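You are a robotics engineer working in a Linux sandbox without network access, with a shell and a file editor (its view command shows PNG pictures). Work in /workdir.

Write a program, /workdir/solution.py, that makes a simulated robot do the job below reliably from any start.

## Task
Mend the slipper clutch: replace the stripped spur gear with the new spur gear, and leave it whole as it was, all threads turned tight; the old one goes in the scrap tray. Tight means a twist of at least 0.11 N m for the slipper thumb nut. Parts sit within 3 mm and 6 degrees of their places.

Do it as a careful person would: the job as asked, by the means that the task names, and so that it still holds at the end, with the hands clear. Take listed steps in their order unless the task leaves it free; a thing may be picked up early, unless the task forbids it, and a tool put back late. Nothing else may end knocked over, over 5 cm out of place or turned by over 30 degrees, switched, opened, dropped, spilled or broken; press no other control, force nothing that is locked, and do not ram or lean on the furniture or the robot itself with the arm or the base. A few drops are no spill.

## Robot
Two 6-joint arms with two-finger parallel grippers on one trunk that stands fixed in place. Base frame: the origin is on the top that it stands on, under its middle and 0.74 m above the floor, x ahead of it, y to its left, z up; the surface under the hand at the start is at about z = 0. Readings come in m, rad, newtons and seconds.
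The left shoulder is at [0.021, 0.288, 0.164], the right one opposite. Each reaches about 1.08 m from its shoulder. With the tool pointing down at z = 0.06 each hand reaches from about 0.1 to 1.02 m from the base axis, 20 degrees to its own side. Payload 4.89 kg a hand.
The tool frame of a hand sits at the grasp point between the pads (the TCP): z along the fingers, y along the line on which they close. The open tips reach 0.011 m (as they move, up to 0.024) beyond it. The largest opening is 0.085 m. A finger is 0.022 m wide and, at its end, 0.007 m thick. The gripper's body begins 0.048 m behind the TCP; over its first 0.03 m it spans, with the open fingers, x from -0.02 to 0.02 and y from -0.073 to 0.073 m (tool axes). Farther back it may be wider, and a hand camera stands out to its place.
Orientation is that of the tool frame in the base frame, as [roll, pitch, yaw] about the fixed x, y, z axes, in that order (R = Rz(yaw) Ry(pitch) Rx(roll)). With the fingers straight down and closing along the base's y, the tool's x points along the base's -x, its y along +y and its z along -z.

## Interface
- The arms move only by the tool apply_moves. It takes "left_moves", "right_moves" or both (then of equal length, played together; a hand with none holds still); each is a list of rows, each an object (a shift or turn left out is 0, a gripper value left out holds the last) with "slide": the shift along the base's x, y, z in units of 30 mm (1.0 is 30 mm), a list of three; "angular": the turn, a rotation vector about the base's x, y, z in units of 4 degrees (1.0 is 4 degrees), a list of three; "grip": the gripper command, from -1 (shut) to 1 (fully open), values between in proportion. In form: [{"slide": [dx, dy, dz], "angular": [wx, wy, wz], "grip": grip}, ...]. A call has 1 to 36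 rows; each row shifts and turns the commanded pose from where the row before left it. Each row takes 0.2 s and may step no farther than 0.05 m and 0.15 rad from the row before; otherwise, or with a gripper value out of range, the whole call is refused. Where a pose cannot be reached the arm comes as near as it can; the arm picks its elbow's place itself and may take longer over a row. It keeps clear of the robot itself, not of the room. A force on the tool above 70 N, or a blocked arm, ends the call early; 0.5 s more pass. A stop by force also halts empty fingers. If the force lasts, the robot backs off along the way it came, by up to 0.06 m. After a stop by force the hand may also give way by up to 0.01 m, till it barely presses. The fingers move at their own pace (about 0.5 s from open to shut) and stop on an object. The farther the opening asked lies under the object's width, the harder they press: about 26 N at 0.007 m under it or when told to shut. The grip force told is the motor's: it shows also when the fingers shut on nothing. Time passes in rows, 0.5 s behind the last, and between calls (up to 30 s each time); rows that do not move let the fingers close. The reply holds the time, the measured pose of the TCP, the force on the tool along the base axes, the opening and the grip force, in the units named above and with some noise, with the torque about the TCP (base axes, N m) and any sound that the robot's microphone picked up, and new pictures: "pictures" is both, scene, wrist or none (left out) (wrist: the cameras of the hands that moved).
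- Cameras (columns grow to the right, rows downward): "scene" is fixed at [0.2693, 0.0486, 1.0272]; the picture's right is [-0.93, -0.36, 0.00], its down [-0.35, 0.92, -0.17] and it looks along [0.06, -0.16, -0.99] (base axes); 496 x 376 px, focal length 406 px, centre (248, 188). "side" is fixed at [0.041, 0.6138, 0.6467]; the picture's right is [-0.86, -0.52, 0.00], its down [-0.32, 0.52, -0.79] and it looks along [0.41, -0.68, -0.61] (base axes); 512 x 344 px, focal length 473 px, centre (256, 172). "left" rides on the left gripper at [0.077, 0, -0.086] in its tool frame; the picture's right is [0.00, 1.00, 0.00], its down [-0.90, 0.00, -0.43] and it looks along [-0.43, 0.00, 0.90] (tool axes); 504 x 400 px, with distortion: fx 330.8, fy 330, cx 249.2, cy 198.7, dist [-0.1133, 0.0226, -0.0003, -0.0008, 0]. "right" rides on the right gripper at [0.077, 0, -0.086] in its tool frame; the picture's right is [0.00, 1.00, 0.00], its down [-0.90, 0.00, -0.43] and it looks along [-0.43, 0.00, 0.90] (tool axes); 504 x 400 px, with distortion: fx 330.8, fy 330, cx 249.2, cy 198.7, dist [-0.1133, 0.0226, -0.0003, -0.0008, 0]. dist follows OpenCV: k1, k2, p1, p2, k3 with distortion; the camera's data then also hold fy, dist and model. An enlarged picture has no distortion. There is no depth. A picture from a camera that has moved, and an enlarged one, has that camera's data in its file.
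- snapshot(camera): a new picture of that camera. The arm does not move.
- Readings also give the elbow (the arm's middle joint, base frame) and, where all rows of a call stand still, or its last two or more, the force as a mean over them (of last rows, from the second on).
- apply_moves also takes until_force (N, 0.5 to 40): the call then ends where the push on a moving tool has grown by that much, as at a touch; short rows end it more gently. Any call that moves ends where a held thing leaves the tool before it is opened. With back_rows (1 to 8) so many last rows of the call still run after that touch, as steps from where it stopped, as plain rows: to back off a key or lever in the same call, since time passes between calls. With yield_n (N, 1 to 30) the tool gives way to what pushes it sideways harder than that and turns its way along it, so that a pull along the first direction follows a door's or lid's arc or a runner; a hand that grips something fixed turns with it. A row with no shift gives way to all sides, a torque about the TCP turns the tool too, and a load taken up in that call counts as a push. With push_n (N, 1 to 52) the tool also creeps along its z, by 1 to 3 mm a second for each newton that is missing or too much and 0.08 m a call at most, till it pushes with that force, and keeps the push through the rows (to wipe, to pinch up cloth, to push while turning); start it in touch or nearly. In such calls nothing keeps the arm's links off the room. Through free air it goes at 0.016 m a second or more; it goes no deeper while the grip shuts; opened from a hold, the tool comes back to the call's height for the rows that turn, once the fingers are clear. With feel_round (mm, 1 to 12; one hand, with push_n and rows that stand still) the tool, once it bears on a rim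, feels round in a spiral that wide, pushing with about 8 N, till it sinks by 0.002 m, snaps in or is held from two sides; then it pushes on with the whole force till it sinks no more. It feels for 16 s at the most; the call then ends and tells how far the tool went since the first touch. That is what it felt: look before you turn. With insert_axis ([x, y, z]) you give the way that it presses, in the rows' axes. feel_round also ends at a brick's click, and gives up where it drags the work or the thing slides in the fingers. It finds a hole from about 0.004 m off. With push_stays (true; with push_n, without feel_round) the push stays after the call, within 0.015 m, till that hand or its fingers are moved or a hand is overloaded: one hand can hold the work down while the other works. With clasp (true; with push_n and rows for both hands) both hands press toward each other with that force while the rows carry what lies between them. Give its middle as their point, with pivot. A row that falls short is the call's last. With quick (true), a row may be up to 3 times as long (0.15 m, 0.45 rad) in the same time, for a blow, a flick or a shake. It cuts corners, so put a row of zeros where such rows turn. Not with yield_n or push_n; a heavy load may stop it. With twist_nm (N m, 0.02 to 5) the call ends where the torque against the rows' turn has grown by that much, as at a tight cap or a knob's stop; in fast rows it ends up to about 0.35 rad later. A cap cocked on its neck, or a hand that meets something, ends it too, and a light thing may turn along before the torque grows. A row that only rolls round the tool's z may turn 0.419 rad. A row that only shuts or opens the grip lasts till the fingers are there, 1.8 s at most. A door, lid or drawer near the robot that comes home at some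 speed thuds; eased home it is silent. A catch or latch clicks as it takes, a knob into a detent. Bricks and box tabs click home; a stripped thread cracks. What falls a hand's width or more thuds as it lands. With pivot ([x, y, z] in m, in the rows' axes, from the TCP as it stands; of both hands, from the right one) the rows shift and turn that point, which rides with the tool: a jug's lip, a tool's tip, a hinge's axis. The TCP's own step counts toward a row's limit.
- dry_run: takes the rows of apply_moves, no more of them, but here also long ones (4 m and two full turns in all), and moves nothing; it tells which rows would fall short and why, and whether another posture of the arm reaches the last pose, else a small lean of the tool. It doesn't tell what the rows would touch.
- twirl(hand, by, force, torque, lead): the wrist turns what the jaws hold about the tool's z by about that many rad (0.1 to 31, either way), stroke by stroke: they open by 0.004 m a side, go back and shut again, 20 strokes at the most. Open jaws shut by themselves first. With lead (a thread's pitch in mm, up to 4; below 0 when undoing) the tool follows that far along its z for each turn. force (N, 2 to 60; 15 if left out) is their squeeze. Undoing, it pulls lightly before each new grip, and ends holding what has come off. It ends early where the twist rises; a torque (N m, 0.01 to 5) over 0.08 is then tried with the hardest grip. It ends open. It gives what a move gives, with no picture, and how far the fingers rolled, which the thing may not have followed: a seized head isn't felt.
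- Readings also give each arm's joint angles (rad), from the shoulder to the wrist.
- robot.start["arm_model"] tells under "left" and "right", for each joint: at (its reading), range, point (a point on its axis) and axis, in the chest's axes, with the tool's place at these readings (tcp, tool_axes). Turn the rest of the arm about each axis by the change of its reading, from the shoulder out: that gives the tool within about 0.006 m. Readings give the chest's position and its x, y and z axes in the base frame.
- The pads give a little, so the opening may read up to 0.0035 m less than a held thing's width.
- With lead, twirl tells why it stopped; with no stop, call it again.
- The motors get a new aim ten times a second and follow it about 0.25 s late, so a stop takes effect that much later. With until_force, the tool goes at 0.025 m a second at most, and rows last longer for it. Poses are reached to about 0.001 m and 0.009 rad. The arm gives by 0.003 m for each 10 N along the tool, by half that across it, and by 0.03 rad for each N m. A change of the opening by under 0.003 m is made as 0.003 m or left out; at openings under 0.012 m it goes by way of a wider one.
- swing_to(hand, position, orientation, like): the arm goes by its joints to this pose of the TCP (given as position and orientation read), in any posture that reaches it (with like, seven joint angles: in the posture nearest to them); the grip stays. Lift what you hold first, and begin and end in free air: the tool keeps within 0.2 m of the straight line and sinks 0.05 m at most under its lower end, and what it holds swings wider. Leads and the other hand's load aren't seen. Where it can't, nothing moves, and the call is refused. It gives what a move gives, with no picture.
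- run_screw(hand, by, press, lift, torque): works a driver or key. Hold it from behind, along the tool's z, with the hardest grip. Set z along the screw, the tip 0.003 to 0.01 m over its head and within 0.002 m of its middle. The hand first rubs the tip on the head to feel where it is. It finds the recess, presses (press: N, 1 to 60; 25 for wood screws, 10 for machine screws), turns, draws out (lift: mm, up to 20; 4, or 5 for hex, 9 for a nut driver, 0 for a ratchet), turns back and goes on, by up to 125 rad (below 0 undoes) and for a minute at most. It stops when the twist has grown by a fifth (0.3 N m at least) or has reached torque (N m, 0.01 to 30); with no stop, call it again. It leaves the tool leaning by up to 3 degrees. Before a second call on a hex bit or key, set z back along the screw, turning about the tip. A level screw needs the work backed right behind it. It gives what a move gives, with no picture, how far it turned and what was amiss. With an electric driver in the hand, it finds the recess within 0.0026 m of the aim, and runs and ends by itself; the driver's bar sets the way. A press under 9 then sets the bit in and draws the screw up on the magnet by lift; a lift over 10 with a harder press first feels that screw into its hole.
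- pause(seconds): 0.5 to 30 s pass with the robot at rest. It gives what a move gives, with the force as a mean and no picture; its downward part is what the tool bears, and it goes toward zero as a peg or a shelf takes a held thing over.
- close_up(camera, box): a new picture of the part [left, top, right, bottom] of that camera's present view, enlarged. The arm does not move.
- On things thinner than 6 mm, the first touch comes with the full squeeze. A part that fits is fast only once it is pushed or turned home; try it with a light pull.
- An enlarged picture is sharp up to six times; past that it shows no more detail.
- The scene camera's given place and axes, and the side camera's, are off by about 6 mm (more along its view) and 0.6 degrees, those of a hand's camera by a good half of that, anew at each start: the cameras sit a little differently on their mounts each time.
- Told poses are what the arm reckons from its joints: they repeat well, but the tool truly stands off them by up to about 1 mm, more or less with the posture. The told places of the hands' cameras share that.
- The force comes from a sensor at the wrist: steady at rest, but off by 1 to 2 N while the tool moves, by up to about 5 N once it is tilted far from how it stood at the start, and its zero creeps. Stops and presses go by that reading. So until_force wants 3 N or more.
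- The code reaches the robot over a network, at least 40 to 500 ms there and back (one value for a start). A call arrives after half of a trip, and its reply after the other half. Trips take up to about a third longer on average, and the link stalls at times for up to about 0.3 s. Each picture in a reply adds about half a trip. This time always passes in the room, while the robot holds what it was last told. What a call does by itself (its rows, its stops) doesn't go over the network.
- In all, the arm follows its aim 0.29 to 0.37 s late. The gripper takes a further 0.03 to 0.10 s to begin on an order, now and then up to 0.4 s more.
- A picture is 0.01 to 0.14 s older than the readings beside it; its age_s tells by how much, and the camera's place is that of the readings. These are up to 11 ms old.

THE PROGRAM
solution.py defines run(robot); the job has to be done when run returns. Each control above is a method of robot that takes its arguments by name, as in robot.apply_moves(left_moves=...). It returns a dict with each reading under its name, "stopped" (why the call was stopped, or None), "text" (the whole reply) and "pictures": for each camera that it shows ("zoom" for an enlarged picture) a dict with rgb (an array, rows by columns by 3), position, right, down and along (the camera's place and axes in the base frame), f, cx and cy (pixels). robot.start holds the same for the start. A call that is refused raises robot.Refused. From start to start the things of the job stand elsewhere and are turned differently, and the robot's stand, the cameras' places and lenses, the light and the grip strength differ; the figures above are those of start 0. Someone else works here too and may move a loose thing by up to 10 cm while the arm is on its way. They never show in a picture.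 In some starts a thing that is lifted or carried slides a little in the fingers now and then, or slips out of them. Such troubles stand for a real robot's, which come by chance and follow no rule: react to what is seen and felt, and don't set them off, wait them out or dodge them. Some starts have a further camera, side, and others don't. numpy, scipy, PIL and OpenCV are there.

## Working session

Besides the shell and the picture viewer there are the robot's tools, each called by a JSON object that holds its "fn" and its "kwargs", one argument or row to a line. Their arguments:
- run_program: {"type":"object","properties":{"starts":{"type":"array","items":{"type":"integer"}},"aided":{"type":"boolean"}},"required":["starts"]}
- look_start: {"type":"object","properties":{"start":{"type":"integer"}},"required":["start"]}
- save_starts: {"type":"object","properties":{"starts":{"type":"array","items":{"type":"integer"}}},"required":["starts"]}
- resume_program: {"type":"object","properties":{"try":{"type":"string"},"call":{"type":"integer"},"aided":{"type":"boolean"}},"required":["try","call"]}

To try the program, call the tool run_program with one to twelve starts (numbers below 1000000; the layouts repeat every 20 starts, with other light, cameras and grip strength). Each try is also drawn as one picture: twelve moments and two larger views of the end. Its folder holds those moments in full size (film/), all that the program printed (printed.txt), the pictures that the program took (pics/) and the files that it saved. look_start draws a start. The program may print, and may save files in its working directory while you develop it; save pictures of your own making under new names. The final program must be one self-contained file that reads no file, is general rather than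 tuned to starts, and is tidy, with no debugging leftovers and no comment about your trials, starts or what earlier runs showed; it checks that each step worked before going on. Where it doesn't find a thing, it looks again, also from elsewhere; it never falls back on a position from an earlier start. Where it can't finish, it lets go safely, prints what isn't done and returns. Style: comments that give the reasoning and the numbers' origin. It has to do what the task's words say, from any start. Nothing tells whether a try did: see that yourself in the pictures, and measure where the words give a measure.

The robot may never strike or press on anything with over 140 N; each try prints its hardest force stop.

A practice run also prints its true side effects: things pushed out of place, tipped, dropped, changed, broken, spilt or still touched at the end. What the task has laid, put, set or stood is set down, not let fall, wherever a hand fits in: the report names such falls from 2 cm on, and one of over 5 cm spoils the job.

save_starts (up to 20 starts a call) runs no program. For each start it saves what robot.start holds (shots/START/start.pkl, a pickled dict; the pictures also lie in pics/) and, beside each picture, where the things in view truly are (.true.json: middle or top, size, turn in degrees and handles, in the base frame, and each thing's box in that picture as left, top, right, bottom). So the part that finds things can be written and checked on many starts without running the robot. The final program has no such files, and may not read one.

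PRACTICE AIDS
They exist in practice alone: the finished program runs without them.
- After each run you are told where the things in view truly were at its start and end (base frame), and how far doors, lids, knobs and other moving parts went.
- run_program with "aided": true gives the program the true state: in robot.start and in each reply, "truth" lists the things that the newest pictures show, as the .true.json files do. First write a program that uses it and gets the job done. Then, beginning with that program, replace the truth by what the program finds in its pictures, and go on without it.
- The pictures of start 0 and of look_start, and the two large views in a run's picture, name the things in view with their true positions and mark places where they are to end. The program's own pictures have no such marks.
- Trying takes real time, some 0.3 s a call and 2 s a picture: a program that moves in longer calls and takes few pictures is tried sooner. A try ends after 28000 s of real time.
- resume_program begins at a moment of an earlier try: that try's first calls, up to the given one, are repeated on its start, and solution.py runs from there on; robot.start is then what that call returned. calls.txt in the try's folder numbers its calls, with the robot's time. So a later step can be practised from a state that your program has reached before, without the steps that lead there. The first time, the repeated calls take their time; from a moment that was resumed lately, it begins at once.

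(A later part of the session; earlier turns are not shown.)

```bash
cd /workdir && sed -n 420,850p dev/main.py
```

```text
ABOVE_ALL = 0.38            # TCP height at which the hand clears the leaflet too
LEANS = (-40 * DEG, 50 * DEG)  # beyond these the camera or the wrist comes as low as the fingers
TOUCH, GUARD = 4, 6         # N: a touch that is meant, and one that is not; the sensor is off by 2


def finger_reach(opening):
    """How far the tips stand beyond the TCP: the fingers swing forward as they close."""
    return np.interp(opening, [0.024, 0.032, 0.050, 0.060, 0.085], [0.0238, 0.023, 0.0206, 0.0185, 0.0106])


def hand_points(opening):
    """Points on the outside of fingers, body, camera and wrist, in the tool frame."""
    points = []
    # At each distance back from the tip: a finger's thickness and half its breadth.
    for back, thickness, half in ((0, 0.0075, 0.011), (0.005, 0.008, 0.011), (0.012, 0.012, 0.011),
                                  (0.022, 0.015, 0.011), (0.034, 0.017, 0.014), (0.045, 0.030, 0.020),
                                  (0.057, 0.042, 0.020)):
        outside = min(opening / 2 + thickness, 0.073)
        points += [(x, side * y, finger_reach(opening) - back) for x, side, y in product(
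            np.linspace(-half, half, 5), (1, -1), np.linspace(opening / 2, outside, 4))]
    points += product((-0.02, 0, 0.02), np.linspace(-0.073, 0.073, 15), (-0.048, -0.078))
    points += product(np.linspace(0.03, 0.097, 7), np.linspace(-0.024, 0.024, 5), (-0.072, -0.10))
    wrist = [ring(radius, z, 20)[:, :3] for radius, z in ((0.04, -0.08), (0.045, -0.13), (0.065, -0.19))]
    return np.vstack([points] + wrist)


class Arm:
    """Moves one arm between poses, and remembers where the rows so far have sent it."""

    def __init__(self, robot, side):
        self.robot, self.side, self.reply = robot, side, robot.start
        self.aim = self.pose

    def read(self, name):
        return np.array(self.reply[f"{self.side}_{name}"])

    @property
    def pose(self):
        return Pose(self.read("position"), Rot.from_euler("xyz", self.read("orientation")))

    @property
    def stopped(self):
        return self.reply["stopped"] or ""

    def split(self, R):
        """Yaw and lean. The last joint's 350 degrees of yaw are centred on the first joint's heading."""
        lean = turn_between(-UP, R.apply(UP))
        yaw = (lean.inv() * R * FLIP.inv()).as_rotvec()[2]
        return np.append(lean.as_rotvec()[:2], wrap(yaw, -self.read("joint angles")[0]))

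    def rows(self, start, end, step, turn):
        """Rows along the straight line, turning the way round that the wrist can follow."""
        a, b = self.split(start.R), self.split(end.R)
        count = int(max(np.linalg.norm(end.p - start.p) / step, np.abs(b - a).sum() / turn)) + 1
        angles = np.linspace(a, b, count + 1)
        R = Rot.from_rotvec(angles * [1, 1, 0]) * Rot.from_rotvec(angles * UP)
        return [{"slide": ((end.p - start.p) / count / 0.03).tolist(), "angular": (w / (4 * DEG)).tolist()}
                for w in (R[1:] * R[:-1].inv()).as_rotvec()]

    def can_reach(self, *poses):
        poses = (self.aim,) + poses
        rows = [row for a, b in zip(poses, poses[1:]) for row in self.rows(a, b, 0.15, 0.8)]
        return "fall short" not in self.robot.dry_run(**{f"{self.side}_moves": rows[:36]})["text"]

    def play(self, rows, **options):
        self.reply = self.robot.apply_moves(**{f"{self.side}_moves": rows}, **options)

    def go(self, goal, step=0.03, **options):
        """Whether it got there; a pose out of reach does not count as a stop, so that is measured."""
        rows = self.rows(self.aim, goal, step, 0.14)
        for first in range(0, len(rows), 36):
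            self.play(rows[first:first + 36], **options)
            if self.stopped:
                break
        off = goal.relative(self.pose)
        arrived = not self.stopped and np.linalg.norm(off.p) < 4 * MM and off.R.magnitude() < 3 * DEG
        self.aim = goal if arrived else self.pose
        return arrived

    def settle(self, goal, point=np.zeros(3)):
        """Brings a point of the tool frame to goal; the joints stick by up to 1 mm, so it takes nudges."""
        for _ in range(4):
            miss = goal - self.pose.world(point)
            if np.hypot(miss[0], miss[1]) < 0.35 * MM and abs(miss[2]) < 0.7 * MM:
                return
            if not self.go(self.aim.shifted(miss if np.linalg.norm(miss) > 1.5 * MM else 0.7 * miss)):
                return

    def grip(self, opening):
        self.play([{"grip": float(np.clip(2 * opening / 0.085 - 1, -1, 1))}])

    def feel_round(self):
        self.play([{}] * 3, push_n=5, feel_round=2.5, insert_axis=[0, 0, -1])
        self.aim = self.pose

    def twirl(self, **options):
        self.reply = self.robot.twirl(hand=self.side, **options)
        self.aim = self.pose

    def twist(self):
        """The torque about the vertical, averaged over four readings to halve its 0.02 N m of noise."""
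        readings = []
        for _ in range(4):
            self.reply = self.robot.pause(seconds=0.5)
            readings.append(self.read("ft_torque")[2])
        return np.mean(readings)


class Camera:
    """The camera on an arm's hand."""

    def __init__(self, arm):
        self.arm, self.mount = arm, np.zeros(6)
        self.lens = arm.robot.start["pictures"][arm.side]
        self.place = arm.pose.local(self.lens["position"])
        self.ways = {way: arm.pose.R.inv().apply(self.lens[way]) for way in ("right", "down", "along")}

    def whole(self):
        return View(self.arm.robot.snapshot(camera=self.arm.side)["pictures"][self.arm.side], self.mount)

    def zoom(self, point, radius):
        """An enlarged view of a ball round point, or None if that is outside the picture."""
        tool = self.arm.pose
        ways = {way: tool.R.apply(vector) for way, vector in self.ways.items()}
        view = View({**self.lens, **ways, "position": tool.world(self.place)}, self.mount)
        size, pixel = np.array(self.lens["rgb"].shape[1::-1]), view.project(point)
        if (pixel < 0).any() or (pixel > size).any():
            return None
        half = size * np.clip(radius * view.scale(point) / size[1], 1 / 12, 1 / 2)  # sharp up to six times
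        middle = pixel.clip(half, size - half)
        box = [int(edge) for edge in (*(middle - half), *(middle + half))]
        return View(self.arm.robot.close_up(camera=self.arm.side, box=box)["pictures"]["zoom"], self.mount)

    def see(self, part, pose, reach, rise=0.0, tilt=0.0, least=GOOD_MATCH):
        """The part's pose if it is near pose, else None.

        One view tells height and tilt less well than they are known beforehand, so they
        are changed, by up to rise and tilt, only if that matches clearly better.
        """
        view = self.zoom(pose.p, part.width / 2 + reach + rise / 2 + 4 * MM)
        if view is None:
            return None
        found = fit_part(part, [view], pose, reach)
        if rise or tilt:
            free = fit_part(part, [view], found if found.score > least else pose, reach, rise, tilt)
            # A leaning drum mimics the spring's helix, so there it has to be far better.
            found = free if free.score > found.score + (0.15 if part is SPRING else 0.03) else found
        return found if found.score > least and colour_fits(part, view, found) else None


@dataclass(frozen=True, eq=False)
class Block:
    """Something in the hand's way: a rectangle grown by a radius, reaching from the table up to top."""
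    pose: Pose
    half: tuple
    radius: float
    top: float

    def distance(self, points):
        local = np.abs((points - self.pose.p) @ about_z(self.pose.yaw).as_matrix())[..., :2]
        return np.linalg.norm(np.maximum(local - self.half, 0), axis=-1) - self.radius


# -------------------------------------------------------------------------- the job

class Job:
    TRIES = 7

    def __init__(self, robot):
        self.robot = robot
        self.arm = Arm(robot, "left")
        self.camera = Camera(self.arm)
        self.where = {}         # the last seen pose of each thing that lies somewhere
        self.shaft = None       # the shaft's foot on the table, turned as the gearbox is
        self.bumps = []         # blocks for the new gear's peg and whatever else was met
        self.held = None        # the part in the fingers ...
        self.hold = None        # ... and its pose in the tool frame
        self.mesh = None        # the spin at which the stripped gear meshed with the pinion

    def run(self):
        steps = [("finding the gearbox", self.survey),
                 ("finding the new gear and the tray", self.take_stock)]
        steps += [(f"taking off the {part.name}", lambda part=part: self.take_off(part))
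                  for part in (NUT, SPRING, PLATE)]
        steps += [("putting the stripped gear in the tray", self.scrap)]
        steps += [("fitting the new gear", lambda: self.fit_on(NEW_GEAR, HUB)),
                  ("fitting the plate", lambda: self.fit_on(PLATE, NEW_GEAR)),
                  ("fitting the spring", lambda: self.fit_on(SPRING, PLATE)),
                  ("fitting and tightening the thumb nut", self.fit_nut),
                  ("checking the tray", self.check_tray)]
        while steps and self.persist(*steps[0]):
            steps.pop(0)
        if self.held:
            self.persist(f"setting down the {self.held.name}", self.park)
        self.persist("moving clear", self.move_clear)
        print("Not done: " + "; ".join(name for name, _ in steps) if steps else "The clutch is mended.")

    def persist(self, name, step):
        for attempt in range(self.TRIES):
            try:
                if attempt:
                    self.back_off()
                step()
                return True
            except (Setback, self.robot.Refused) as setback:
                print(f"{name}: {setback}")
        return False

    # ---- what is in the way

    def blocks(self, without=None):
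        """All that stands on the board or the table."""
        blocks = list(self.bumps) + [Block(self.shaft, (0, 0), 2.5 * MM, SHAFT_TIP)]
        blocks += [Block(self.shaft.carrying(Pose(np.array([x, y, 0]))), (half_x, half_y), 0, top)
                   for x, y, half_x, half_y, top in GEARBOX]
        for thing, pose in self.where.items():
            if thing is TRAY:
                x, y = TRAY.rims[0]
                walls = [((side * x, 0, 0), (0, y)) for side in (1, -1)]
                walls += [((0, side * y, 0), (x, 0)) for side in (1, -1)]
                blocks += [Block(pose.carrying(Pose(np.array(middle) * 0.96)), half, 1.5 * MM, pose.p[2])
                           for middle, half in walls]
                blocks.append(Block(pose, (x, y), 0, pose.p[2] - TRAY_DEPTH))
            elif isinstance(thing, Part) and thing is not without:
                blocks.append(Block(Pose(pose.p), (0, 0), thing.width / 2,
                                    pose.p[2] + thing.half_height(pose.axis)))
        return blocks

    def ground(self, points, blocks):
        """The height of what is under each point, or within 1.5 mm of that."""
        board = self.where[BOARD]
        height = ((board.local(points)[:, 0] - LEAFLET_FOOT) * LEAFLET_SLOPE).clip(0, LEAFLET_TOP)
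        for block in blocks + [Block(board, BOARD.rims[0], 0, BOARD.top)]:
            height = np.maximum(height, (block.distance(points) < 1.5 * MM) * block.top)
        return height

    def overlap(self, tool, hand, blocks):
        """How far the hand would have to rise to stay 1 mm above everything."""
        points = tool.world(hand)
        return max((self.ground(points, blocks) + MM - points[:, 2]).max(), 0.0)

    def reachable(self, tool):
        return self.arm.can_reach(Pose(at_height(tool.p, max(CARRY, tool.p[2])), tool.R), tool)

    @property
    def work_yaw(self):
        """The fingers close across the gearbox, clear of the pinion, with the wrist near mid range."""
        return wrap(self.shaft.yaw + np.pi / 2, -50 * DEG, np.pi)

    # ---- going about

    def check_load(self):
        # The opening reads up to 3.5 mm under a held thing's width.
        if self.held and ("left the tool" in self.arm.stopped or self.arm.read("opening") < self.held.width - 5 * MM):
            lost, self.held = self.held, None
            raise Setback(f"the {lost.name} slipped out of the fingers")

    def try_move(self, goal, **options):
        arrived = self.arm.go(goal, **options)
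        self.check_load()
        return arrived

    def move(self, goal, **options):
        if not self.try_move(goal, **options):
            raise Setback("the hand was stopped on its way")

    def travel(self, goal):
        """Up, across and down. The way down ends at a touch, in case something has been moved."""
        level = max(CARRY, goal.p[2])
        if self.arm.aim.p[2] < level - 3 * MM:
            self.move(Pose(at_height(self.arm.aim.p, level), self.arm.aim.R))
        elif self.arm.aim.p[2] > level + 0.05:
            self.move(Pose(at_height(goal.p, self.arm.aim.p[2]), goal.R))
        self.move(Pose(at_height(goal.p, level), goal.R))
        if goal.p[2] < level:
            self.move(goal, until_force=GUARD)

    def back_off(self):
        """Straight up, with the load if it comes freely and without it if it is caught."""
        self.arm.aim = self.arm.pose
        above = Pose(at_height(self.arm.aim.p, max(CARRY, self.arm.aim.p[2])), self.arm.aim.R)
        if self.held and not self.try_move(above, until_force=GUARD):
            self.let_go()
        self.move(above)

    def move_clear(self):
        if self.held:
            self.arm.go(Pose(at_height(self.arm.aim.p, 0.02), self.arm.aim.R), step=2 * MM, until_force=TOUCH)
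            self.let_go()
        self.move(Pose(at_height(self.arm.aim.p, ABOVE_ALL), self.arm.aim.R))

    # ---- finding things

    def survey(self):
        """Clears the right arm away, finds the gearbox and calibrates the hand camera on its nut."""
        other = Arm(self.robot, "right")
        other.go(Pose(at_height(other.aim.p, 0.52), other.aim.R), step=0.045)
        other.go(Pose(np.array([0.47, -0.28, 0.52]), other.aim.R), step=0.045)
        self.move(Pose(at_height(self.arm.aim.p, ABOVE_ALL), self.arm.aim.R), step=0.045)
        for view in self.wide_views():
            plan = Plan(view, np.array([0.35, 0, BASE.top]), 0.55, 4 * MM)
            base = plan.gearbox()
            if base is None:
                continue
            wood = plan.rectangle(plan.mask(BOARD) & plan.near(base.p, 0.26), 0.02)
            self.where[BOARD] = Pose(at_height(base.p, BOARD.top), wood.R)  # near enough to aim by
            view = self.overview()
            if self.map_out(view):
                self.calibrate()
                self.map_out(View(view.picture, self.camera.mount))
                return
        raise Setback("the gearbox is not in any picture")

    def wide_views(self):
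        """The fixed cameras' views, then the hand camera's from places over the table."""
        for name in ("scene", "side"):
            if name in self.robot.start["pictures"]:
                yield View(self.robot.snapshot(camera=name)["pictures"][name])
        for x, y in product((0.3, 0.45), (0.0, 0.2, -0.1)):
            self.travel(Pose(np.array([x, y, ABOVE_ALL]), pointing_down(0, 0.2)))
            yield self.camera.whole()

    def overview(self, x=0.0, y=0.0):
        """From here the whole board is in the picture above the fingers, and those clear the leaflet."""
        board = self.where[BOARD]
        place = at_height(board.world([x + 0.04, y, 0]), 0.31)
        self.travel(Pose(place, pointing_down(board.yaw, 0.2)))
        return self.camera.whole()

    def plan_of(self, view, z):
        return Plan(view, at_height(view.origin, z), 0.36, 1.5 * MM, last_row=245)

    def map_out(self, view):
        """Whether board and gearbox are in this overview; notes where they are, and the tray too."""
        plan = self.plan_of(view, BOARD.top)
        board, base = plan.rectangle(plan.mask(BOARD), 0.01), self.plan_of(view, BASE.top).gearbox()
        if board is None or base is None:
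            return False
        board = fit(BOARD, [view], board, 0.015, spin=6 * DEG)
        # The housing can hide so much of the foot's blue that its length is taken for its breadth.
        base = max((fit(BASE, [view], Pose(base.p, base.R * about_z(turn)), 0.025, spin=6 * DEG)
                    for turn in (0, np.pi / 2)), key=lambda found: found.score)
        if min(board.score, base.score) < GOOD_MATCH:
            return False
        self.where[BOARD] = board
        base = Pose(at_height(base.p, 0), base.R)
        if self.shaft is None or apart(self.shaft.p, base.p) > 8 * MM:
            self.shaft = base
        # The pinion is the brass disc 32 mm to one side of the shaft; the foot is 4 mm longer there.
        pinion = ring(4 * MM, 0.09, 12, (0, -0.028))[:, :3]
        sides = [Pose(base.p, base.R * about_z(turn)) for turn in (0, np.pi)]
        brass = [tints(view.sample(view.picture["rgb"], side.world(pinion)))[..., 1].mean() for side in sides]
        side = sides[int(np.argmax(brass))]
        self.shaft = Pose(side.world([0, 0.004, 0]) if self.shaft is base else self.shaft.p, side.R)
        return True

    def calibrate(self):
        """Looks at the nut from several sides and distances, since the camera is up to 1 cm off its told place."""
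        top, sightings = at_height(self.shaft.p, NUT.seat + NUT.height / 2), []
        self.arm.grip(0.06)
        for x, y, z, yaw in ((0, 0, 0.21, 15), (0, 0, 0.165, 15), (0, 0, 0.165, -60), (0, 0, 0.165, -165),
                             (0.03, 0.02, 0.21, -90), (-0.02, -0.02, 0.18, -90), (0, 0, 0.165, -90)):
            self.try_move(Pose(at_height(top, z) + [x, y, 0], pointing_down(yaw * DEG)))
            middle = top - NUT.height / 2 * UP
            view = self.camera.zoom(middle, 0.028)
            nut = view and fit_part(NUT, [view], Pose(middle), 0.014, 0.015)
            if nut and nut.score > GOOD_MATCH:
                sightings.append((view.picture, view.project(nut.p + NUT.height / 2 * UP)))
        if len(sightings) < 5:
            raise Setback("the thumb nut is not on the gearbox")
        mount, top, miss = solve_mount(sightings, top)
        if miss > MM:
            raise Setback("the views of the thumb nut do not agree")
        self.camera.mount = mount
        self.shaft = Pose(at_height(top, 0), self.shaft.R)
        for part in (OLD_GEAR, PLATE, SPRING, NUT):
            self.where[part] = self.seated(part)

    def seated(self, part):
        return Pose(at_height(self.shaft.p, part.seat))

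    def on_shaft(self, pose):
        return apart(pose.p, self.shaft.p) < 6 * MM and pose.p[2] > HUB.seat

    def take_stock(self):
        self.find_tray()
        spare = self.search(NEW_GEAR)
        if spare.p[2] > BOARD.top + NEW_GEAR.height:
            self.bumps.append(Block(Pose(spare.p), (0, 0), 9 * MM, spare.p[2] + 3 * MM))

    def overviews(self):
        """The overview of the board, then views from beside it."""
        for x, y in ((0, 0), (0, 0.12), (0, -0.12), (-0.06, 0), (0.06, 0)):
            try:
                view = self.overview(x, y)
            except Setback:
                continue
            if x == y == 0:
                self.map_out(view)
            yield view

    def find_tray(self):
        for view in self.overviews():
            plan = self.plan_of(view, TRAY.top - 5 * MM)
            rough = plan.rectangle(plan.mask(TRAY) & self.before_leaflet(plan), 6 * MM)
            close = rough and self.camera.zoom(rough.p, 0.07)
            tray = close and fit(TRAY, [close], rough, 8 * MM, 0.01, spin=8 * DEG)
            if tray and tray.score > GOOD_MATCH:
                self.where[TRAY] = tray
                return tray
        raise Setback("the tray is not in any picture")

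    def before_leaflet(self, plan):
        """Leaves out the parts that are only printed on the leaflet."""
        ahead = self.where[BOARD].local(plan.points.reshape(-1, 3))[:, 0]
        return ahead.reshape(plan.seen.shape) < LEAFLET_FOOT + 0.015

    def search(self, part):
        """Finds a part wherever and however it lies."""
        self.where.pop(part, None)
        for view in self.overviews():
            plan = self.plan_of(view, BOARD.top + part.height)
            sightings = []
            for place in plan.blobs(part, self.before_leaflet(plan), 6):
                guess = self.identify(part, view.origin, place)
                if guess:
                    sightings.append(guess)
                    if guess.score > GOOD_MATCH + 0.1:
                        break
            for guess in sorted(sightings, key=lambda sighting: -sighting.score)[:2]:
                found = self.measure(part, guess)
```

```bash
cd /workdir && sed -n 850,1300p dev/main.py; cat dev/harness.py
```

```text
                found = self.measure(part, guess)
                if found:
                    self.where[part] = found
                    return found
        raise Setback(f"the {part.name} is not in any picture")

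    def identify(self, part, eye, place):
        """A first pose for the part, if it is what the hand camera sees toward place."""
        sight = np.linspace(eye, place + 0.05 * (place - eye), 200)
        under = self.ground(sight, self.blocks()) + part.height / 2
        place = sight[np.argmax(sight[:, 2] <= under)] if (sight[:, 2] <= under).any() else place
        view = self.camera.zoom(place, part.width / 2 + 0.015)
        best = None
        for R in attitudes(part) if view else ():
            guess = fit_part(part, [view], Pose(place, R), 7 * MM, 0.03, 25 * DEG)
            if guess.score > (best.score if best else PART_MATCH) and colour_fits(part, view, guess):
                best = guess
                if best.score > GOOD_MATCH + 0.2:
                    break
        return best

    def measure(self, part, guess):
        """The part's whole pose, from close views from up to three sides."""
        views, yaws, blocks, hand = [], [], self.blocks(), hand_points(0.085)
        if not self.held:
            self.arm.grip(0.085)
        for yaw in np.array([0, -120, -180, 90, -60, 45, -90, -150]) * DEG:
            tool = Pose(at_height(guess.p, max(CARRY, guess.p[2] + 0.07)), pointing_down(yaw))
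            sight = np.linspace(guess.p, tool.world(self.camera.place), 40)[2:]
            if (len(views) == 3 or any(abs(wrap(yaw - other)) < 55 * DEG for other in yaws)
                    or (sight[:, 2] < self.ground(sight, blocks)).sum() > 2
                    or self.overlap(tool, hand, blocks) or not self.reachable(tool)):
                continue
            self.travel(tool)
            views.append(self.camera.zoom(guess.p, part.width / 2 + 0.018))
            yaws.append(yaw)
        views = [view for view in views if view]
        if len(views) < 2:
            return None
        best = None
        for R in [guess.R] + attitudes(part):
            found = fit_part(part, views[:1], Pose(guess.p, R), 8 * MM, 0.015, 25 * DEG)
            found = fit_part(part, views, found, MM, 0.02, 8 * DEG)
            best = found if best is None or found.score > best.score else best
            if best.score > GOOD_MATCH + 0.2:
                break
        best = fit_part(part, views, best, MM, 2 * MM, 8 * DEG)
        if best.score < GOOD_MATCH - 0.07 or not any(colour_fits(part, view, best) for view in views):
            return None
        if part is not NUT and best.axis[2] < 0:
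            best = replace(best, R=best.R * FLIP)  # all but the nut are alike on both faces
        if best.axis[2] > np.cos((18 if part is SPRING else 3) * DEG):
            best = replace(best, R=about_z(best.yaw))  # upright, as near as can be told
        return best

    def sight(self, part, pose, reach, **options):
        """The part's pose now; if it is no longer there, its place is forgotten."""
        seen = self.camera.see(part, pose, reach, **options)
        if seen is None:
            self.where.pop(part, None)
            raise Setback(f"the {part.name} is not where it should be")
        self.where[part] = seen
        return seen

    # ---- picking up

    def plan_grasp(self, part, pose):
        """The clear and reachable grasp across the part's width that is most nearly along its axis."""
        options = []
        for turn, lean, gap in product(np.arange(-180, 180, 22.5) * DEG, np.arange(*LEANS, 5 * DEG).tolist()
                                       + [LEANS[1]], (0.014, 0.007)):
            R = pointing_down(self.work_yaw + turn, lean)
            closing = R.apply([0, 1, 0])
            askew = closing @ pose.axis
            if abs(askew) > 0.2:
                continue
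            R = turn_between(closing, (closing - askew * pose.axis) / np.sqrt(1 - askew ** 2)) * R
            facing = -R.apply(UP) @ pose.axis
            slant = np.arccos(np.clip(facing if part is NUT else abs(facing), -1, 1))
            cost = slant + 0.03 * abs(turn) + abs(askew) / 2 + (0.06 if gap < 0.01 else 0)
            options.append((cost, R, part.width + gap))
        blocks, tried = self.blocks(without=part), 0
        for _, R, opening in sorted(options, key=lambda option: option[0]):
            tool = Pose(pose.p - R.apply(UP) * (finger_reach(part.width) - part.bite), R)
            hand = np.vstack([hand_points(opening), hand_points(part.width)])
            rise = self.overlap(tool, hand, blocks)
            tool = tool.shifted(rise * UP)
            # The pads must still come down to the part's middle.
            if tool.world(hand)[:, 2].min() > pose.p[2] - MM or rise > 8 * MM:
                continue
            if self.overlap(tool.shifted(-0.035 * tool.axis), hand, blocks):
                continue
            if self.reachable(tool):
                return tool, opening
            tried += 1
            if tried > 150:
                break
        self.where.pop(part, None)
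        raise Setback(f"the fingers cannot get at the {part.name}")

    def reach_round(self, part):
        """Brings the open fingers round the part, looking on the way and again when they are there."""
        pose = self.where.get(part) or self.search(part)
        tool, opening = self.plan_grasp(part, pose)
        hover = tool.shifted(-0.035 * tool.axis)
        self.travel(Pose(at_height(hover.p, max(CARRY, hover.p[2])), hover.R))
        self.arm.grip(opening)
        self.travel(hover)
        shift = self.sight(part, pose, 7 * MM).p - pose.p
        if np.linalg.norm(shift) > 2 * MM:
            self.move(hover.shifted(shift))
        self.move(tool.shifted(shift), step=3 * MM, until_force=GUARD)
        shift = self.sight(part, self.where[part], 3 * MM).p - pose.p
        self.arm.settle(tool.p + shift)

    def pick_up(self, part):
        """Leaves the part in the fingers at carrying height."""
        if self.held is part:
            return
        self.reach_round(part)
        if self.on_shaft(self.where[part]):
            if part is NUT:
                self.unscrew()
            if part is OLD_GEAR and self.mesh is None:
                self.mesh = self.where[part].yaw
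        self.close_on(part)
        # A part that binds on the shaft or the peg must not lift what it sits on.
        self.move(Pose(at_height(self.arm.aim.p, max(CARRY, self.arm.aim.p[2] + 0.02)), self.arm.aim.R),
                  step=3 * MM, until_force=GUARD)

    def close_on(self, part):
        hold = self.arm.pose.relative(self.where.pop(part))
        self.arm.grip(0)
        if abs(self.arm.read("opening") - part.width) > 3.5 * MM:
            self.arm.grip(part.width + 0.01)
            raise Setback(f"the fingers missed the {part.name}")
        if part is not NUT and hold.axis[2] > 0:
            hold = replace(hold, R=hold.R * FLIP)
        self.held, self.hold = part, Pose(hold.p * [1, 0, 1], hold.R)  # the pads centre it between them

    def let_go(self, gap=0.008):
        self.arm.grip(self.held.width + gap)
        self.held = None

    # ---- setting down

    @property
    def slant(self):
        """The angle, about the closing line, between the held part's axis and the tool's."""
        return np.arctan2(-self.hold.axis[0], -self.hold.axis[2])

    def placing(self, point, floor, yaw, extra_lean=0.0):
        """The tool pose at that yaw that stands the held part on floor, as upright as the hand can lean."""
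        R = pointing_down(yaw, np.clip(extra_lean - self.slant, *LEANS))
        middle = at_height(point, floor + self.held.half_height(R.apply(self.hold.axis)))
        return Pose(middle - R.apply(self.hold.p), R)

    def set_down(self, tool, gap):
        """Lowers the part till it is borne, and lets go; returns where it should now lie."""
        self.travel(tool.shifted(7 * MM * UP))
        if self.try_move(tool.shifted(-6 * MM * UP), step=MM, until_force=TOUCH):
            raise Setback(f"nothing is under the {self.held.name}")
        laid = self.arm.pose.carrying(self.hold)
        self.let_go(gap)
        self.move(self.arm.aim.shifted(0.045 * UP))
        return laid

    def parking_places(self):
        """Tool poses that stand the held part on the board with room round it, the best first."""
        part, board, blocks = self.held, self.where[BOARD], self.blocks()
        half = np.array(BOARD.rims[0]) - part.width / 2 - 0.018
        spots = board.world([(x, y, 0) for x, y in product(np.linspace(-half[0], half[0], 9),
                                                           np.linspace(-half[1], half[1], 25))])
        room = np.min([block.distance(spots) for block in blocks], axis=0) - part.width / 2
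        # Close to the trunk and the arms' feet the hand can take only a few poses.
        cramp = sum(np.maximum(radius - np.hypot(*(spots[:, :2] - foot).T), 0) for foot, radius in
                    (((0, 0), 0.2), ((0.06, 0.42), 0.3), ((0.06, -0.42), 0.36)))
        cost = np.hypot(*(spots - self.shaft.p).T[:2]) - 5 * np.minimum(room, 0.04) + 3 * cramp
        hand = np.vstack([hand_points(part.width + 0.014), hand_points(part.width)])
        for index in np.argsort(cost):
            if room[index] < 0.012:
                continue
            for turn in np.array([0, 45, -45, 90, -90, 135, -135, 180]) * DEG:
                tool = self.placing(spots[index], BOARD.top, self.work_yaw + turn)
                rise = self.overlap(tool, hand, blocks)
                if rise < 7 * MM and (rise < 2 * MM or abs(self.slant) > 10 * DEG):
                    yield spots[index], tool.shifted(max(rise - MM, 0) * UP)

    def park(self):
        """Stands the held part on bare board. A part that lay on its side is set upright by this."""
        part = self.held
        for spot, tool in islice(self.parking_places(), 100):
            if self.reachable(tool):
                break
        else:
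            raise Setback(f"there is no room for the {part.name}")
        taken = Block(Pose(spot), (0, 0), part.width / 2, BOARD.top + part.height)
        self.bumps.append(taken)  # stays if the spot turns out not to be free
        self.travel(Pose(at_height(tool.p, CARRY), tool.R))
        view = self.camera.zoom(spot, part.width / 2 + 0.01) if abs(self.slant) < 10 * DEG else None
        if view:
            plan = Plan(view, spot, part.width / 2 + 4 * MM, MM)
            glare = plan.rgb[..., 0] > 240
            if (plan.seen & ~plan.mask(BOARD) & ~glare).mean() > 0.05:
                raise Setback(f"the place for the {part.name} is not bare")
        self.set_down(tool, 0.008)
        self.bumps.remove(taken)
        upright = Pose(spot + part.height / 2 * UP)
        self.where[part] = self.camera.see(part, upright, 6 * MM) or self.search(part)

    def take_off(self, part):
        self.pick_up(part)
        self.park()

    def scrap(self):
        """Sets the stripped gear down in the tray."""
        if TRAY not in self.where:
            self.find_tray()
        self.pick_up(OLD_GEAR)
        if abs(self.slant) > 25 * DEG:
            self.park()
            self.pick_up(OLD_GEAR)
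        # Only along the tray's length is there room for the fingers beside the gear.
        tray = self.where[TRAY]
        for lean, turn, half_turn in product((0, 12, -12, 22, -22), (0, 12, -12), (0, 180)):
            stance = ((half_turn + turn) * DEG, lean * DEG)
            if self.reachable(self.in_tray(tray, *stance)):
                break
        else:
            del self.where[TRAY]
            raise Setback("the tray is out of reach")
        for height, least in ((0.13, GOOD_MATCH - 0.1), (0.04, PART_MATCH - 0.1)):
            self.travel(self.in_tray(tray, *stance).shifted(height * UP))
            view = self.camera.zoom(tray.p, 0.06)
            tray = view and fit(TRAY, [view], tray, 5 * MM, spin=4 * DEG)
            if not tray or tray.score < least:
                del self.where[TRAY]
                raise Setback("the tray is not where it was")
            self.where[TRAY] = tray
        self.where[OLD_GEAR] = self.set_down(self.in_tray(tray, *stance), 0.004)
        self.travel(Pose(at_height(self.arm.aim.p, CARRY), self.arm.aim.R))
        if not self.scrapped():
            raise Setback("the stripped gear is not lying in the tray")

    def in_tray(self, tray, turn, lean):
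        return self.placing(tray.p, tray.p[2] - TRAY_DEPTH, tray.yaw + turn, lean)

    def scrapped(self):
        """Whether the hand camera sees the tray where it was, and the stripped gear flat on its floor."""
        tray = self.where[TRAY]
        view = self.camera.zoom(tray.p, 0.06)
        if view:
            tray = fit(TRAY, [view], tray, 8 * MM, spin=8 * DEG)
            gear = fit_part(OLD_GEAR, [view], tray.shifted((OLD_GEAR.height / 2 - TRAY_DEPTH) * UP), 0.017)
            if tray.score > PART_MATCH and gear.score > GOOD_MATCH:
                self.where.update({TRAY: tray, OLD_GEAR: gear})
                return True
        self.where.pop(OLD_GEAR, None)
        del self.where[TRAY]
        return False

    def check_tray(self):
        if not self.held:
            self.find_tray()
            if self.scrapped():
                return
        self.scrap()

    # ---- fitting on the shaft

    def fit_to_mount(self):
        """The nut has to be on the tool's axis to be twirled; the others just must not foul the fingers."""
        nominal = finger_reach(self.held.width) - self.held.bite
        off_axis, slant = (1.2 * MM, 3 * DEG) if self.held is NUT else (8 * MM, 21 * DEG)
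        return abs(self.hold.p[0]) < off_axis and abs(self.slant) < slant and self.hold.p[2] < nominal + 4 * MM

    def over_shaft(self, z):
        """The tool pose that has the held part upright on the shaft's line, with its middle at z."""
        blocks = self.blocks()
        hand = hand_points(self.held.width + 0.008)
        for turn in np.array([0, 180, 36, -36, 144, -144]) * DEG:
            yaw = self.work_yaw + turn
            if self.held is NEW_GEAR:
                spin = (self.placing(self.shaft.p, 0, yaw).carrying(self.hold)).yaw
                yaw += wrap(self.mesh - spin, 0, HOLE_PITCH)
            home = self.placing(self.shaft.p, self.held.seat - self.held.height / 2, yaw)
            if self.overlap(home, hand, blocks) < 4 * MM and self.reachable(home):
                return home.shifted((z - self.held.seat) * UP)
        self.park()
        raise Setback("the hand cannot reach the shaft as it holds the part")

    def slide_on(self, part, under, depth):
        """Lowers the part over the shaft till its middle is below depth, and keeps hold of it."""
        self.pick_up(part)
        for _ in range(2):  # from upside down the nut takes two quarter turns
            if not self.fit_to_mount():
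                self.park()
                self.pick_up(part)
        start = SHAFT_TIP + part.height / 2 + 5 * MM
        above = self.over_shaft(start)
        self.travel(above.shifted(0.06 * UP))  # from here the camera sees past the held part
        mark = self.camera.see(under, self.seated(under), 7 * MM)
        if mark is None:
            self.map_out(self.overview())
            raise Setback(f"the {under.name} is not where it was")
        self.shaft = Pose(at_height(mark.p, 0), self.shaft.R)
        self.move(self.placing(self.shaft.p, start - part.height / 2, self.arm.split(above.R)[2]))
        seen = self.camera.see(part, self.arm.pose.carrying(self.hold), 4 * MM, 5 * MM, 15 * DEG, least=0.35)
        if seen:
            self.hold = self.arm.pose.relative(seen)
        if not seen or not self.fit_to_mount():
            self.park()
            raise Setback(f"the {part.name} shifted in the fingers")
        self.move(self.placing(self.shaft.p, start - part.height / 2, self.arm.split(above.R)[2]))
        self.arm.settle(at_height(self.shaft.p, start), self.hold.p)
        # The bore can catch on the shaft's tip, and again where its thread ends.
        for _ in range(4):
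            height = self.arm.pose.world(self.hold.p)[2]
            self.try_move(self.arm.aim.shifted((part.seat - 2 * MM - height) * UP), step=MM, until_force=TOUCH)
            if self.arm.pose.world(self.hold.p)[2] < depth:
                return
            self.arm.feel_round()
            self.check_load()
        raise Setback(f"the {part.name} does not go down the shaft")

    def fit_on(self, part, under):
        self.slide_on(part, under, part.seat + 5 * MM)
        self.let_go()
        self.move(Pose(at_height(self.arm.aim.p, CARRY), self.arm.aim.R))
        self.sight(part, self.seated(part), 2.5 * MM)

    # ---- the thread

    def centre_on_nut(self):
        """A twirl leaves the hand open, a little askew and off the nut; this sets it right again."""
        self.arm.grip(NUT.width + 0.014)
        below = self.arm.pose.world([0, 0, finger_reach(NUT.width) - NUT.bite])
        view = self.camera.zoom(below, 0.024)
        nut = fit_part(NUT, [view], Pose(below), 4 * MM, 5 * MM)
        if nut.score < GOOD_MATCH:
            self.where.pop(NUT, None)
            raise Setback("the thumb nut is not between the fingers")
        self.where[NUT] = nut
        goal = nut.p + (finger_reach(NUT.width) - NUT.bite) * UP
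        self.move(Pose(goal, pointing_down(self.arm.split(self.arm.aim.R)[2])))
        self.arm.settle(goal)
        return nut.p[2] - NUT.seat

    def unscrew(self):
        """One twirl gives two and a half turns."""
        for _ in range(5):
            self.arm.twirl(by=-31, lead=-PITCH_MM, torque=0.3)
            if "come off" in self.arm.stopped:
                self.where[NUT] = Pose(self.arm.pose.world([0, 0, finger_reach(NUT.width) - NUT.bite]))
                return
            if self.centre_on_nut() > THREAD + 0.5 * MM:
                return
        raise Setback("the thumb nut does not come off")

    def fit_nut(self):
        self.slide_on(NUT, PLATE, NUT.seat + THREAD + 2 * MM)
        self.held = None
        for _ in range(6):
            self.arm.twirl(by=31, lead=PITCH_MM, torque=TIGHT - 0.03)
            stiff = "twist" in self.arm.stopped
            standing = self.centre_on_nut()
            if stiff and standing < 2 * MM and self.prove_tight():
                self.move(Pose(at_height(self.arm.aim.p, CARRY), self.arm.aim.R))
                self.sight(NUT, self.seated(NUT), 2.5 * MM)
                return
        raise Setback("the thumb nut does not go home")

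    def prove_tight(self):
        """Turns on in small steps till the wrist reads the twist at rest; it grows by 0.005 N m a degree."""
        self.move(Pose(self.arm.aim.p, pointing_down(self.work_yaw)))
        self.centre_on_nut()
        zero, twist = self.arm.twist(), 0.0
        self.arm.grip(0)
        for _ in range(12):
            turn = np.clip((TIGHT - twist) / 0.01, 2, 8) * DEG
            self.arm.go(Pose(self.arm.aim.p, about_z(-turn) * self.arm.aim.R))
            twist = self.arm.twist() - zero
            if twist > TIGHT:
                break
        self.arm.grip(NUT.width + 0.014)
        return twist > TIGHT


def run(robot):
    Job(robot).run()


# ======================= development harness (not part of the final program)
import sys, time, pickle, traceback, functools
np.set_printoptions(precision=1, suppress=True, linewidth=200)
TN = {NUT: 'slipper thumb nut', SPRING: 'slipper spring', PLATE: 'slipper plate', OLD_GEAR: 'stripped spur gear', NEW_GEAR: 'new spur gear', TRAY: 'scrap tray'}
OPT = dict(drop=0)
#OPTIONS
class Tap:
    def __init__(s, r):
        s.r = r; s.start = r.start; s.Refused = r.Refused; s.T = {}; s.t = 0; s.n = 0; s.pics = []; s.up(r.start)
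    def up(s, o):
        s.t = o.get('t', s.t)
        for t in o.get('truth', []):
            if 'centre' in t: s.T[t['name']] = t
    def __getattr__(s, k):
        def f(**kw):
            o = getattr(s.r, k)(**kw); s.n += 1; s.up(o)
            if k == 'twirl' or 'feel_round' in kw or (o.get('stopped') and 'as much as was asked' not in o['stopped']) or 'heard' in o['text']:
                print('   %s #%d t=%.0f' % (k, s.n, s.t), o.get('fingers rolled', ''), o.get('left_position'), o.get('left_contact_force'), o.get('left_ft_torque'), str(o.get('stopped'))[:70], [l for l in o['text'].split('\n') if 'heard' in l] or '')
            return o
        return f
def fmt(x, J):
    if isinstance(x, Pose):
        S = J.shaft.p if J.shaft is not None else 0
        return '%s tilt %.0f yaw %.0f sc %.2f' % ((x.p - S) / MM, np.arccos(np.clip(x.axis[2], -1, 1)) / DEG, x.yaw / DEG, x.score)
    if isinstance(x, (Part, Slab)): return x.name
    if isinstance(x, tuple): return ' '.join(fmt(y, J) for y in x)
    if isinstance(x, float): return '%.4f' % x
    if isinstance(x, np.ndarray): return str(x / MM)
    return str(x) if isinstance(x, (bool, np.bool_, str, type(None))) else ''
def trace(cls, name, J):
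    f = getattr(cls, name)
    def g(self, *a, **k):
        r = f(self, *a, **k); j = J[0]; tr = ''
        if a and isinstance(a[0], Part) and isinstance(r, Pose) and TN.get(a[0]) in j.robot.T:
            t = j.robot.T[TN[a[0]]]; tr = ' | err %s tilt %s' % ((r.p - t['centre']) / MM, t['tilt'])
        print('  %s #%d t=%.0f %s -> %s%s' % (name, j.robot.n, j.robot.t, ' '.join(fmt(x, j) for x in a[:1]), fmt(r, j), tr)); sys.stdout.flush()
        return r
    setattr(cls, name, g)
def run(robot):
    real = sys.stdout; sys.stdout = open('out.txt', 'w'); t0 = time.process_time()
    tap = Tap(robot); job = Job(tap); J = [job]
    trace(Camera, 'see', J)
    for n in ('plan_grasp', 'identify', 'measure', 'find_tray', 'centre_on_nut', 'prove_tight', 'set_down', 'scrapped'): trace(Job, n, J)
    trace(Arm, 'twist', J)
    if 'patch' in globals(): patch(job)
    try: job.run()
    except Exception: traceback.print_exc(file=sys.stdout)
    print('END t=%.0f calls=%d cpu=%.0f' % (tap.t, tap.n, time.process_time() - t0)); sys.stdout.flush(); sys.stdout = real
    print(''.join(l for l in open('out.txt') if not l.startswith(' '))[-1200:])
```

```bash
cd /workdir && ls runs | tail; cat runs/012_start5/out.txt | head -120; nproc; free -g
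```

```text
011_start13
011_start14
011_start16
011_start17
011_start2
011_start7
011_start9
012_start2
012_start5
013_start2
  find_tray #26 t=41  -> [   1.3 -160.5   25.5] tilt 0 yaw 0 sc 0.91
  identify #29 t=44 new gear -> [  0.7 134.8  20. ] tilt 0 yaw 18 sc 0.86 | err [0.9 0.1 0. ] tilt 0
  measure #40 t=59 new gear -> [  0.1 135.1  21.1] tilt 0 yaw 18 sc 0.78 | err [0.3 0.3 1.1] tilt 0
  plan_grasp #41 t=59 thumb nut -> [  0.    0.  138.3] tilt 180 yaw 90 sc 0.00 0.0380
  see #46 t=68 thumb nut -> [ -0.2  -0.1 119. ] tilt 0 yaw 0 sc 0.71 | err [0.  0.2 0. ] tilt 0
  see #48 t=72 thumb nut -> [  0.2  -0.1 119. ] tilt 0 yaw 0 sc 0.86 | err [0.4 0.2 0. ] tilt 0
   twirl #49 t=139 -15.882 [0.1619, 0.0823, 0.1405] [-0.3, 0.3, -0.1] [-0.04, -0.03, 0.0] None 
  centre_on_nut #53 t=143  -> 0.0019
   twirl #54 t=206 -12.566 [0.1616, 0.0822, 0.1424] [-0.4, 0.3, -0.1] [-0.04, -0.04, 0.0] None 
  centre_on_nut #61 t=214  -> 0.0036
   twirl #62 t=259 -9.425 [0.162, 0.0831, 0.1481] [-0.4, 0.1, -0.4] [0.0, -0.05, 0.0] it has come off its thread and is still held 
  set_down #72 t=282 [70.2 94.4 35.4] tilt 179 yaw 90 sc 0.00 -> [69.4 94.  16.2] tilt 1 yaw 170 sc 0.00
  see #73 t=282 thumb nut -> [69.3 95.1 16. ] tilt 0 yaw 0 sc 0.78 | err [0.5 0.4 0. ] tilt 0
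  plan_grasp #74 t=282 spring -> [  0.    0.  123.3] tilt 180 yaw 90 sc 0.00 0.0280
  see #80 t=291 spring -> [ -0.5   0.5 105. ] tilt 0 yaw 0 sc 0.81 | err [-0.3  0.8  0. ] tilt 0
  see #82 t=295 spring -> [ -0.7   0.6 105. ] tilt 0 yaw 0 sc 0.79 | err [-0.5  0.8  0. ] tilt 0
  set_down #96 t=323 [ 75.4 -33.2  33.9] tilt 180 yaw -180 sc 0.00 -> [ 76.3 -34.7  15.9] tilt 0 yaw 90 sc 0.00
  see #97 t=323 spring -> [ 77.2 -34.3  16. ] tilt 0 yaw 0 sc 0.86 | err [ 0.4 -0.1  0. ] tilt 0
  plan_grasp #98 t=323 plate -> [  0.    0.  113.5] tilt 180 yaw 90 sc 0.00 0.0460
  see #104 t=333 plate -> [-0.4  0.1 93.5] tilt 0 yaw 0 sc 0.71 | err [-0.2  0.4 -0.5] tilt 0
  see #106 t=337 plate -> [-0.7  0.5 93.5] tilt 0 yaw 0 sc 0.67 | err [-0.5  0.8 -0.5] tilt 0
  set_down #120 t=364 [ 66.6 -94.2  33.7] tilt 180 yaw 90 sc 0.00 -> [ 66.7 -93.2  13.4] tilt 0 yaw 0 sc 0.00
  see #121 t=364 plate -> [ 66.7 -94.5  13.5] tilt 0 yaw 0 sc 0.82 | err [-0.1 -0.2 -0.5] tilt 0
  plan_grasp #122 t=364 stripped gear -> [  0.    0.  102.4] tilt 180 yaw 90 sc 0.00 0.0650
  see #128 t=374 stripped gear -> [-0.5  0.3 85. ] tilt 0 yaw -18 sc 0.65 | err [-0.3  0.6  0. ] tilt 0
  see #130 t=378 stripped gear -> [-0.8  0.5 85. ] tilt 0 yaw -18 sc 0.64 | err [-0.5  0.8  0. ] tilt 0
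  set_down #150 t=419 [  -4.5 -160.1   32.1] tilt 180 yaw 180 sc 0.00 -> [  -4.1 -159.9   15.9] tilt 0 yaw 72 sc 0.00
  scrapped #153 t=422  -> True
  plan_grasp #175 t=422 new gear -> [  0.1 133.6  37.4] tilt 175 yaw 90 sc 0.00 0.0650
  see #180 t=441 new gear -> [ -0.1 135.5  21.1] tilt 0 yaw 18 sc 0.75 | err [0.1 0.7 1.1] tilt 0
  see #182 t=445 new gear -> [ -0.3 135.6  21.1] tilt 0 yaw 18 sc 0.73 | err [-0.1  0.9  1.1] tilt 0
  see #193 t=466 hub -> [-0.4 -0.2 79. ] tilt 0 yaw 0 sc 0.68
  see #195 t=468 new gear -> [  0.5  -0.9 130.5] tilt 0 yaw 18 sc 0.73 | err [0.3 0.2 0.5] tilt 0
  see #202 t=486 new gear -> [ 0.5 -0.1 85. ] tilt 0 yaw 18 sc 0.69 | err [ 0.3 -0.   0. ] tilt 0
  plan_grasp #203 t=486 plate -> [ 67.  -94.3  33.5] tilt 180 yaw 90 sc 0.00 0.0460
  see #208 t=496 plate -> [ 67.  -94.4  13.5] tilt 0 yaw 0 sc 0.83 | err [-0.2 -0.3 -0.5] tilt 0
  see #210 t=500 plate -> [ 67.2 -94.2  13.5] tilt 0 yaw 0 sc 0.79 | err [-0.  -0.1 -0.5] tilt 0
  see #217 t=518 new gear -> [ 0.3 -0.2 85. ] tilt 0 yaw 18 sc 0.69 | err [ 0.2 -0.1  0. ] tilt 0
  see #219 t=520 plate -> [ -0.7  -0.  128.9] tilt 0 yaw 0 sc 0.76 | err [-0.5 -0.2 -1.1] tilt 0
   apply_moves #226 t=536  [0.1622, 0.0817, 0.1138] [-0.5, 0.3, 0.3] [-0.03, -0.03, 0.02] stopped in row 3 (left hand): it sank and bears again, or is held from 
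  see #230 t=540 plate -> [ 0.4  0.3 93.5] tilt 0 yaw 0 sc 0.75 | err [ 0.5  0.2 -0.5] tilt 0
  plan_grasp #231 t=540 spring -> [ 77.2 -33.9  34.3] tilt 180 yaw -180 sc 0.00 0.0280
  see #236 t=552 spring -> [ 77.3 -34.1  16. ] tilt 0 yaw 0 sc 0.86 | err [ 0.5 -0.2  0. ] tilt 0
  see #238 t=556 spring -> [ 77.1 -33.8  16. ] tilt 0 yaw 0 sc 0.79 | err [0.3 0.  0. ] tilt 0
  see #248 t=578 plate -> [ 0.3  0.1 93.5] tilt 0 yaw 0 sc 0.73 | err [ 0.5 -0.  -0.5] tilt 0
  see #250 t=580 spring -> [ -0.2   1.2 131.8] tilt 0 yaw -90 sc 0.70 | err [ 0.2  0.2 -0.2] tilt 0
  see #259 t=596 spring -> [ -0.1   0.1 105. ] tilt 0 yaw 0 sc 0.78 | err [0.4 0.1 0. ] tilt 0
  plan_grasp #260 t=596 thumb nut -> [69.  95.4 35.3] tilt 180 yaw 90 sc 0.00 0.0380
  see #265 t=606 thumb nut -> [68.9 95.2 16. ] tilt 0 yaw 0 sc 0.78 | err [0.4 0.2 0. ] tilt 0
  see #267 t=610 thumb nut -> [69.  95.3 16. ] tilt 0 yaw 0 sc 0.91 | err [0.4 0.3 0. ] tilt 0
  see #276 t=629 plate -> [-0.2  0.1 93.5] tilt 0 yaw 0 sc 0.66 | err [ 0.2  0.1 -0.5] tilt 0
  see #278 t=631 thumb nut -> [ -0.5  -0.9 135.1] tilt 1 yaw -0 sc 0.72 | err [-0.3 -0.8 -0.9] tilt 1
   twirl #285 t=703 17.628 [0.1614, 0.0828, 0.1386] [-0.8, 0.7, -0.3] [-0.11, -0.12, 0.0] None 
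  centre_on_nut #290 t=708  -> 0.0022
   twirl #291 t=768 15.708 [0.1613, 0.0829, 0.1386] [-0.7, 0.2, -0.4] [-0.03, -0.09, -0.01] None 
  centre_on_nut #298 t=776  -> 0.0002
   twirl #299 t=810 4.608 [0.1612, 0.0838, 0.137] [-0.8, 0.3, -0.3] [-0.03, -0.12, 0.01] the twist at the wrist rose to the torque asked for 
  centre_on_nut #302 t=814  -> -0.0004
  centre_on_nut #310 t=823  -> 0.0004
  twist #314 t=828  -> -0.0050
  twist #320 t=836  -> 0.0425
  twist #325 t=842  -> 0.0625
  twist #330 t=848  -> 0.0525
  twist #335 t=854  -> 0.0950
  twist #340 t=860  -> 0.0725
  twist #345 t=867  -> 0.0450
  twist #350 t=873  -> -0.0350
  twist #355 t=879  -> 0.0875
  twist #360 t=886  -> 0.0900
  twist #365 t=892  -> 0.0125
  twist #370 t=898  -> -0.0300
  twist #375 t=904  -> 0.0425
  prove_tight #376 t=906  -> False
   twirl #377 t=925 0.0 [0.1612, 0.0838, 0.138] [-0.7, 0.4, -0.1] [-0.05, -0.11, 0.0] the twist at the wrist rose to the torque asked for 
  centre_on_nut #384 t=933  -> -0.0002
  centre_on_nut #392 t=944  -> 0.0000
  twist #396 t=949  -> 0.0075
  twist #402 t=957  -> 0.0900
  twist #407 t=963  -> 0.0700
  twist #412 t=969  -> 0.0050
  twist #417 t=975  -> -0.0050
  twist #422 t=982  -> 0.0875
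  twist #427 t=988  -> 0.0525
  twist #432 t=994  -> 0.0050
  twist #437 t=1000  -> 0.0075
  twist #442 t=1007  -> 0.0700
  twist #447 t=1013  -> 0.0225
  twist #452 t=1019  -> -0.0275
  twist #457 t=1026  -> 0.0425
  prove_tight #458 t=1027  -> False
   twirl #459 t=1047 0.0 [0.16, 0.0836, 0.1378] [-0.4, 0.3, -0.8] [-0.05, -0.05, 0.01] the twist at the wrist rose to the torque asked for 
  centre_on_nut #462 t=1051  -> -0.0004
  centre_on_nut #470 t=1061  -> 0.0001
  twist #474 t=1066  -> 0.0050
  twist #480 t=1074  -> 0.1000
  twist #485 t=1080  -> 0.0875
  twist #490 t=1087  -> 0.0650
  twist #495 t=1093  -> -0.0125
  twist #500 t=1099  -> 0.0750
  twist #505 t=1106  -> 0.0950
  twist #510 t=1112  -> 0.0475
  twist #515 t=1118  -> -0.0475
  twist #520 t=1124  -> 0.0775
  twist #525 t=1130  -> 0.0700
  twist #530 t=1137  -> 0.0350
  twist #535 t=1143  -> -0.0150
  prove_tight #536 t=1144  -> False
   twirl #537 t=1164 0.0 [0.1611, 0.0837, 0.1382] [-0.8, 0.1, -0.1] [-0.01, -0.11, 0.01] the twist at the wrist rose to the torque asked for 
  centre_on_nut #540 t=1167  -> -0.0005
  centre_on_nut #544 t=1173  -> 0.0002
  twist #548 t=1178  -> 0.0025
  twist #554 t=1186  -> 0.0475
  twist #559 t=1192  -> 0.0975
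  twist #564 t=1198  -> 0.0625
  twist #569 t=1205  -> -0.0150
  twist #574 t=1211  -> 0.0525
  twist #579 t=1217  -> 0.1050
  twist #584 t=1224  -> 0.0550
  twist #589 t=1230  -> -0.0175
  twist #594 t=1236  -> 0.0625
2
               total        used        free      shared  buff/cache   available
Mem:               3           0           3           0           0           3
Swap:              0           0           0
```

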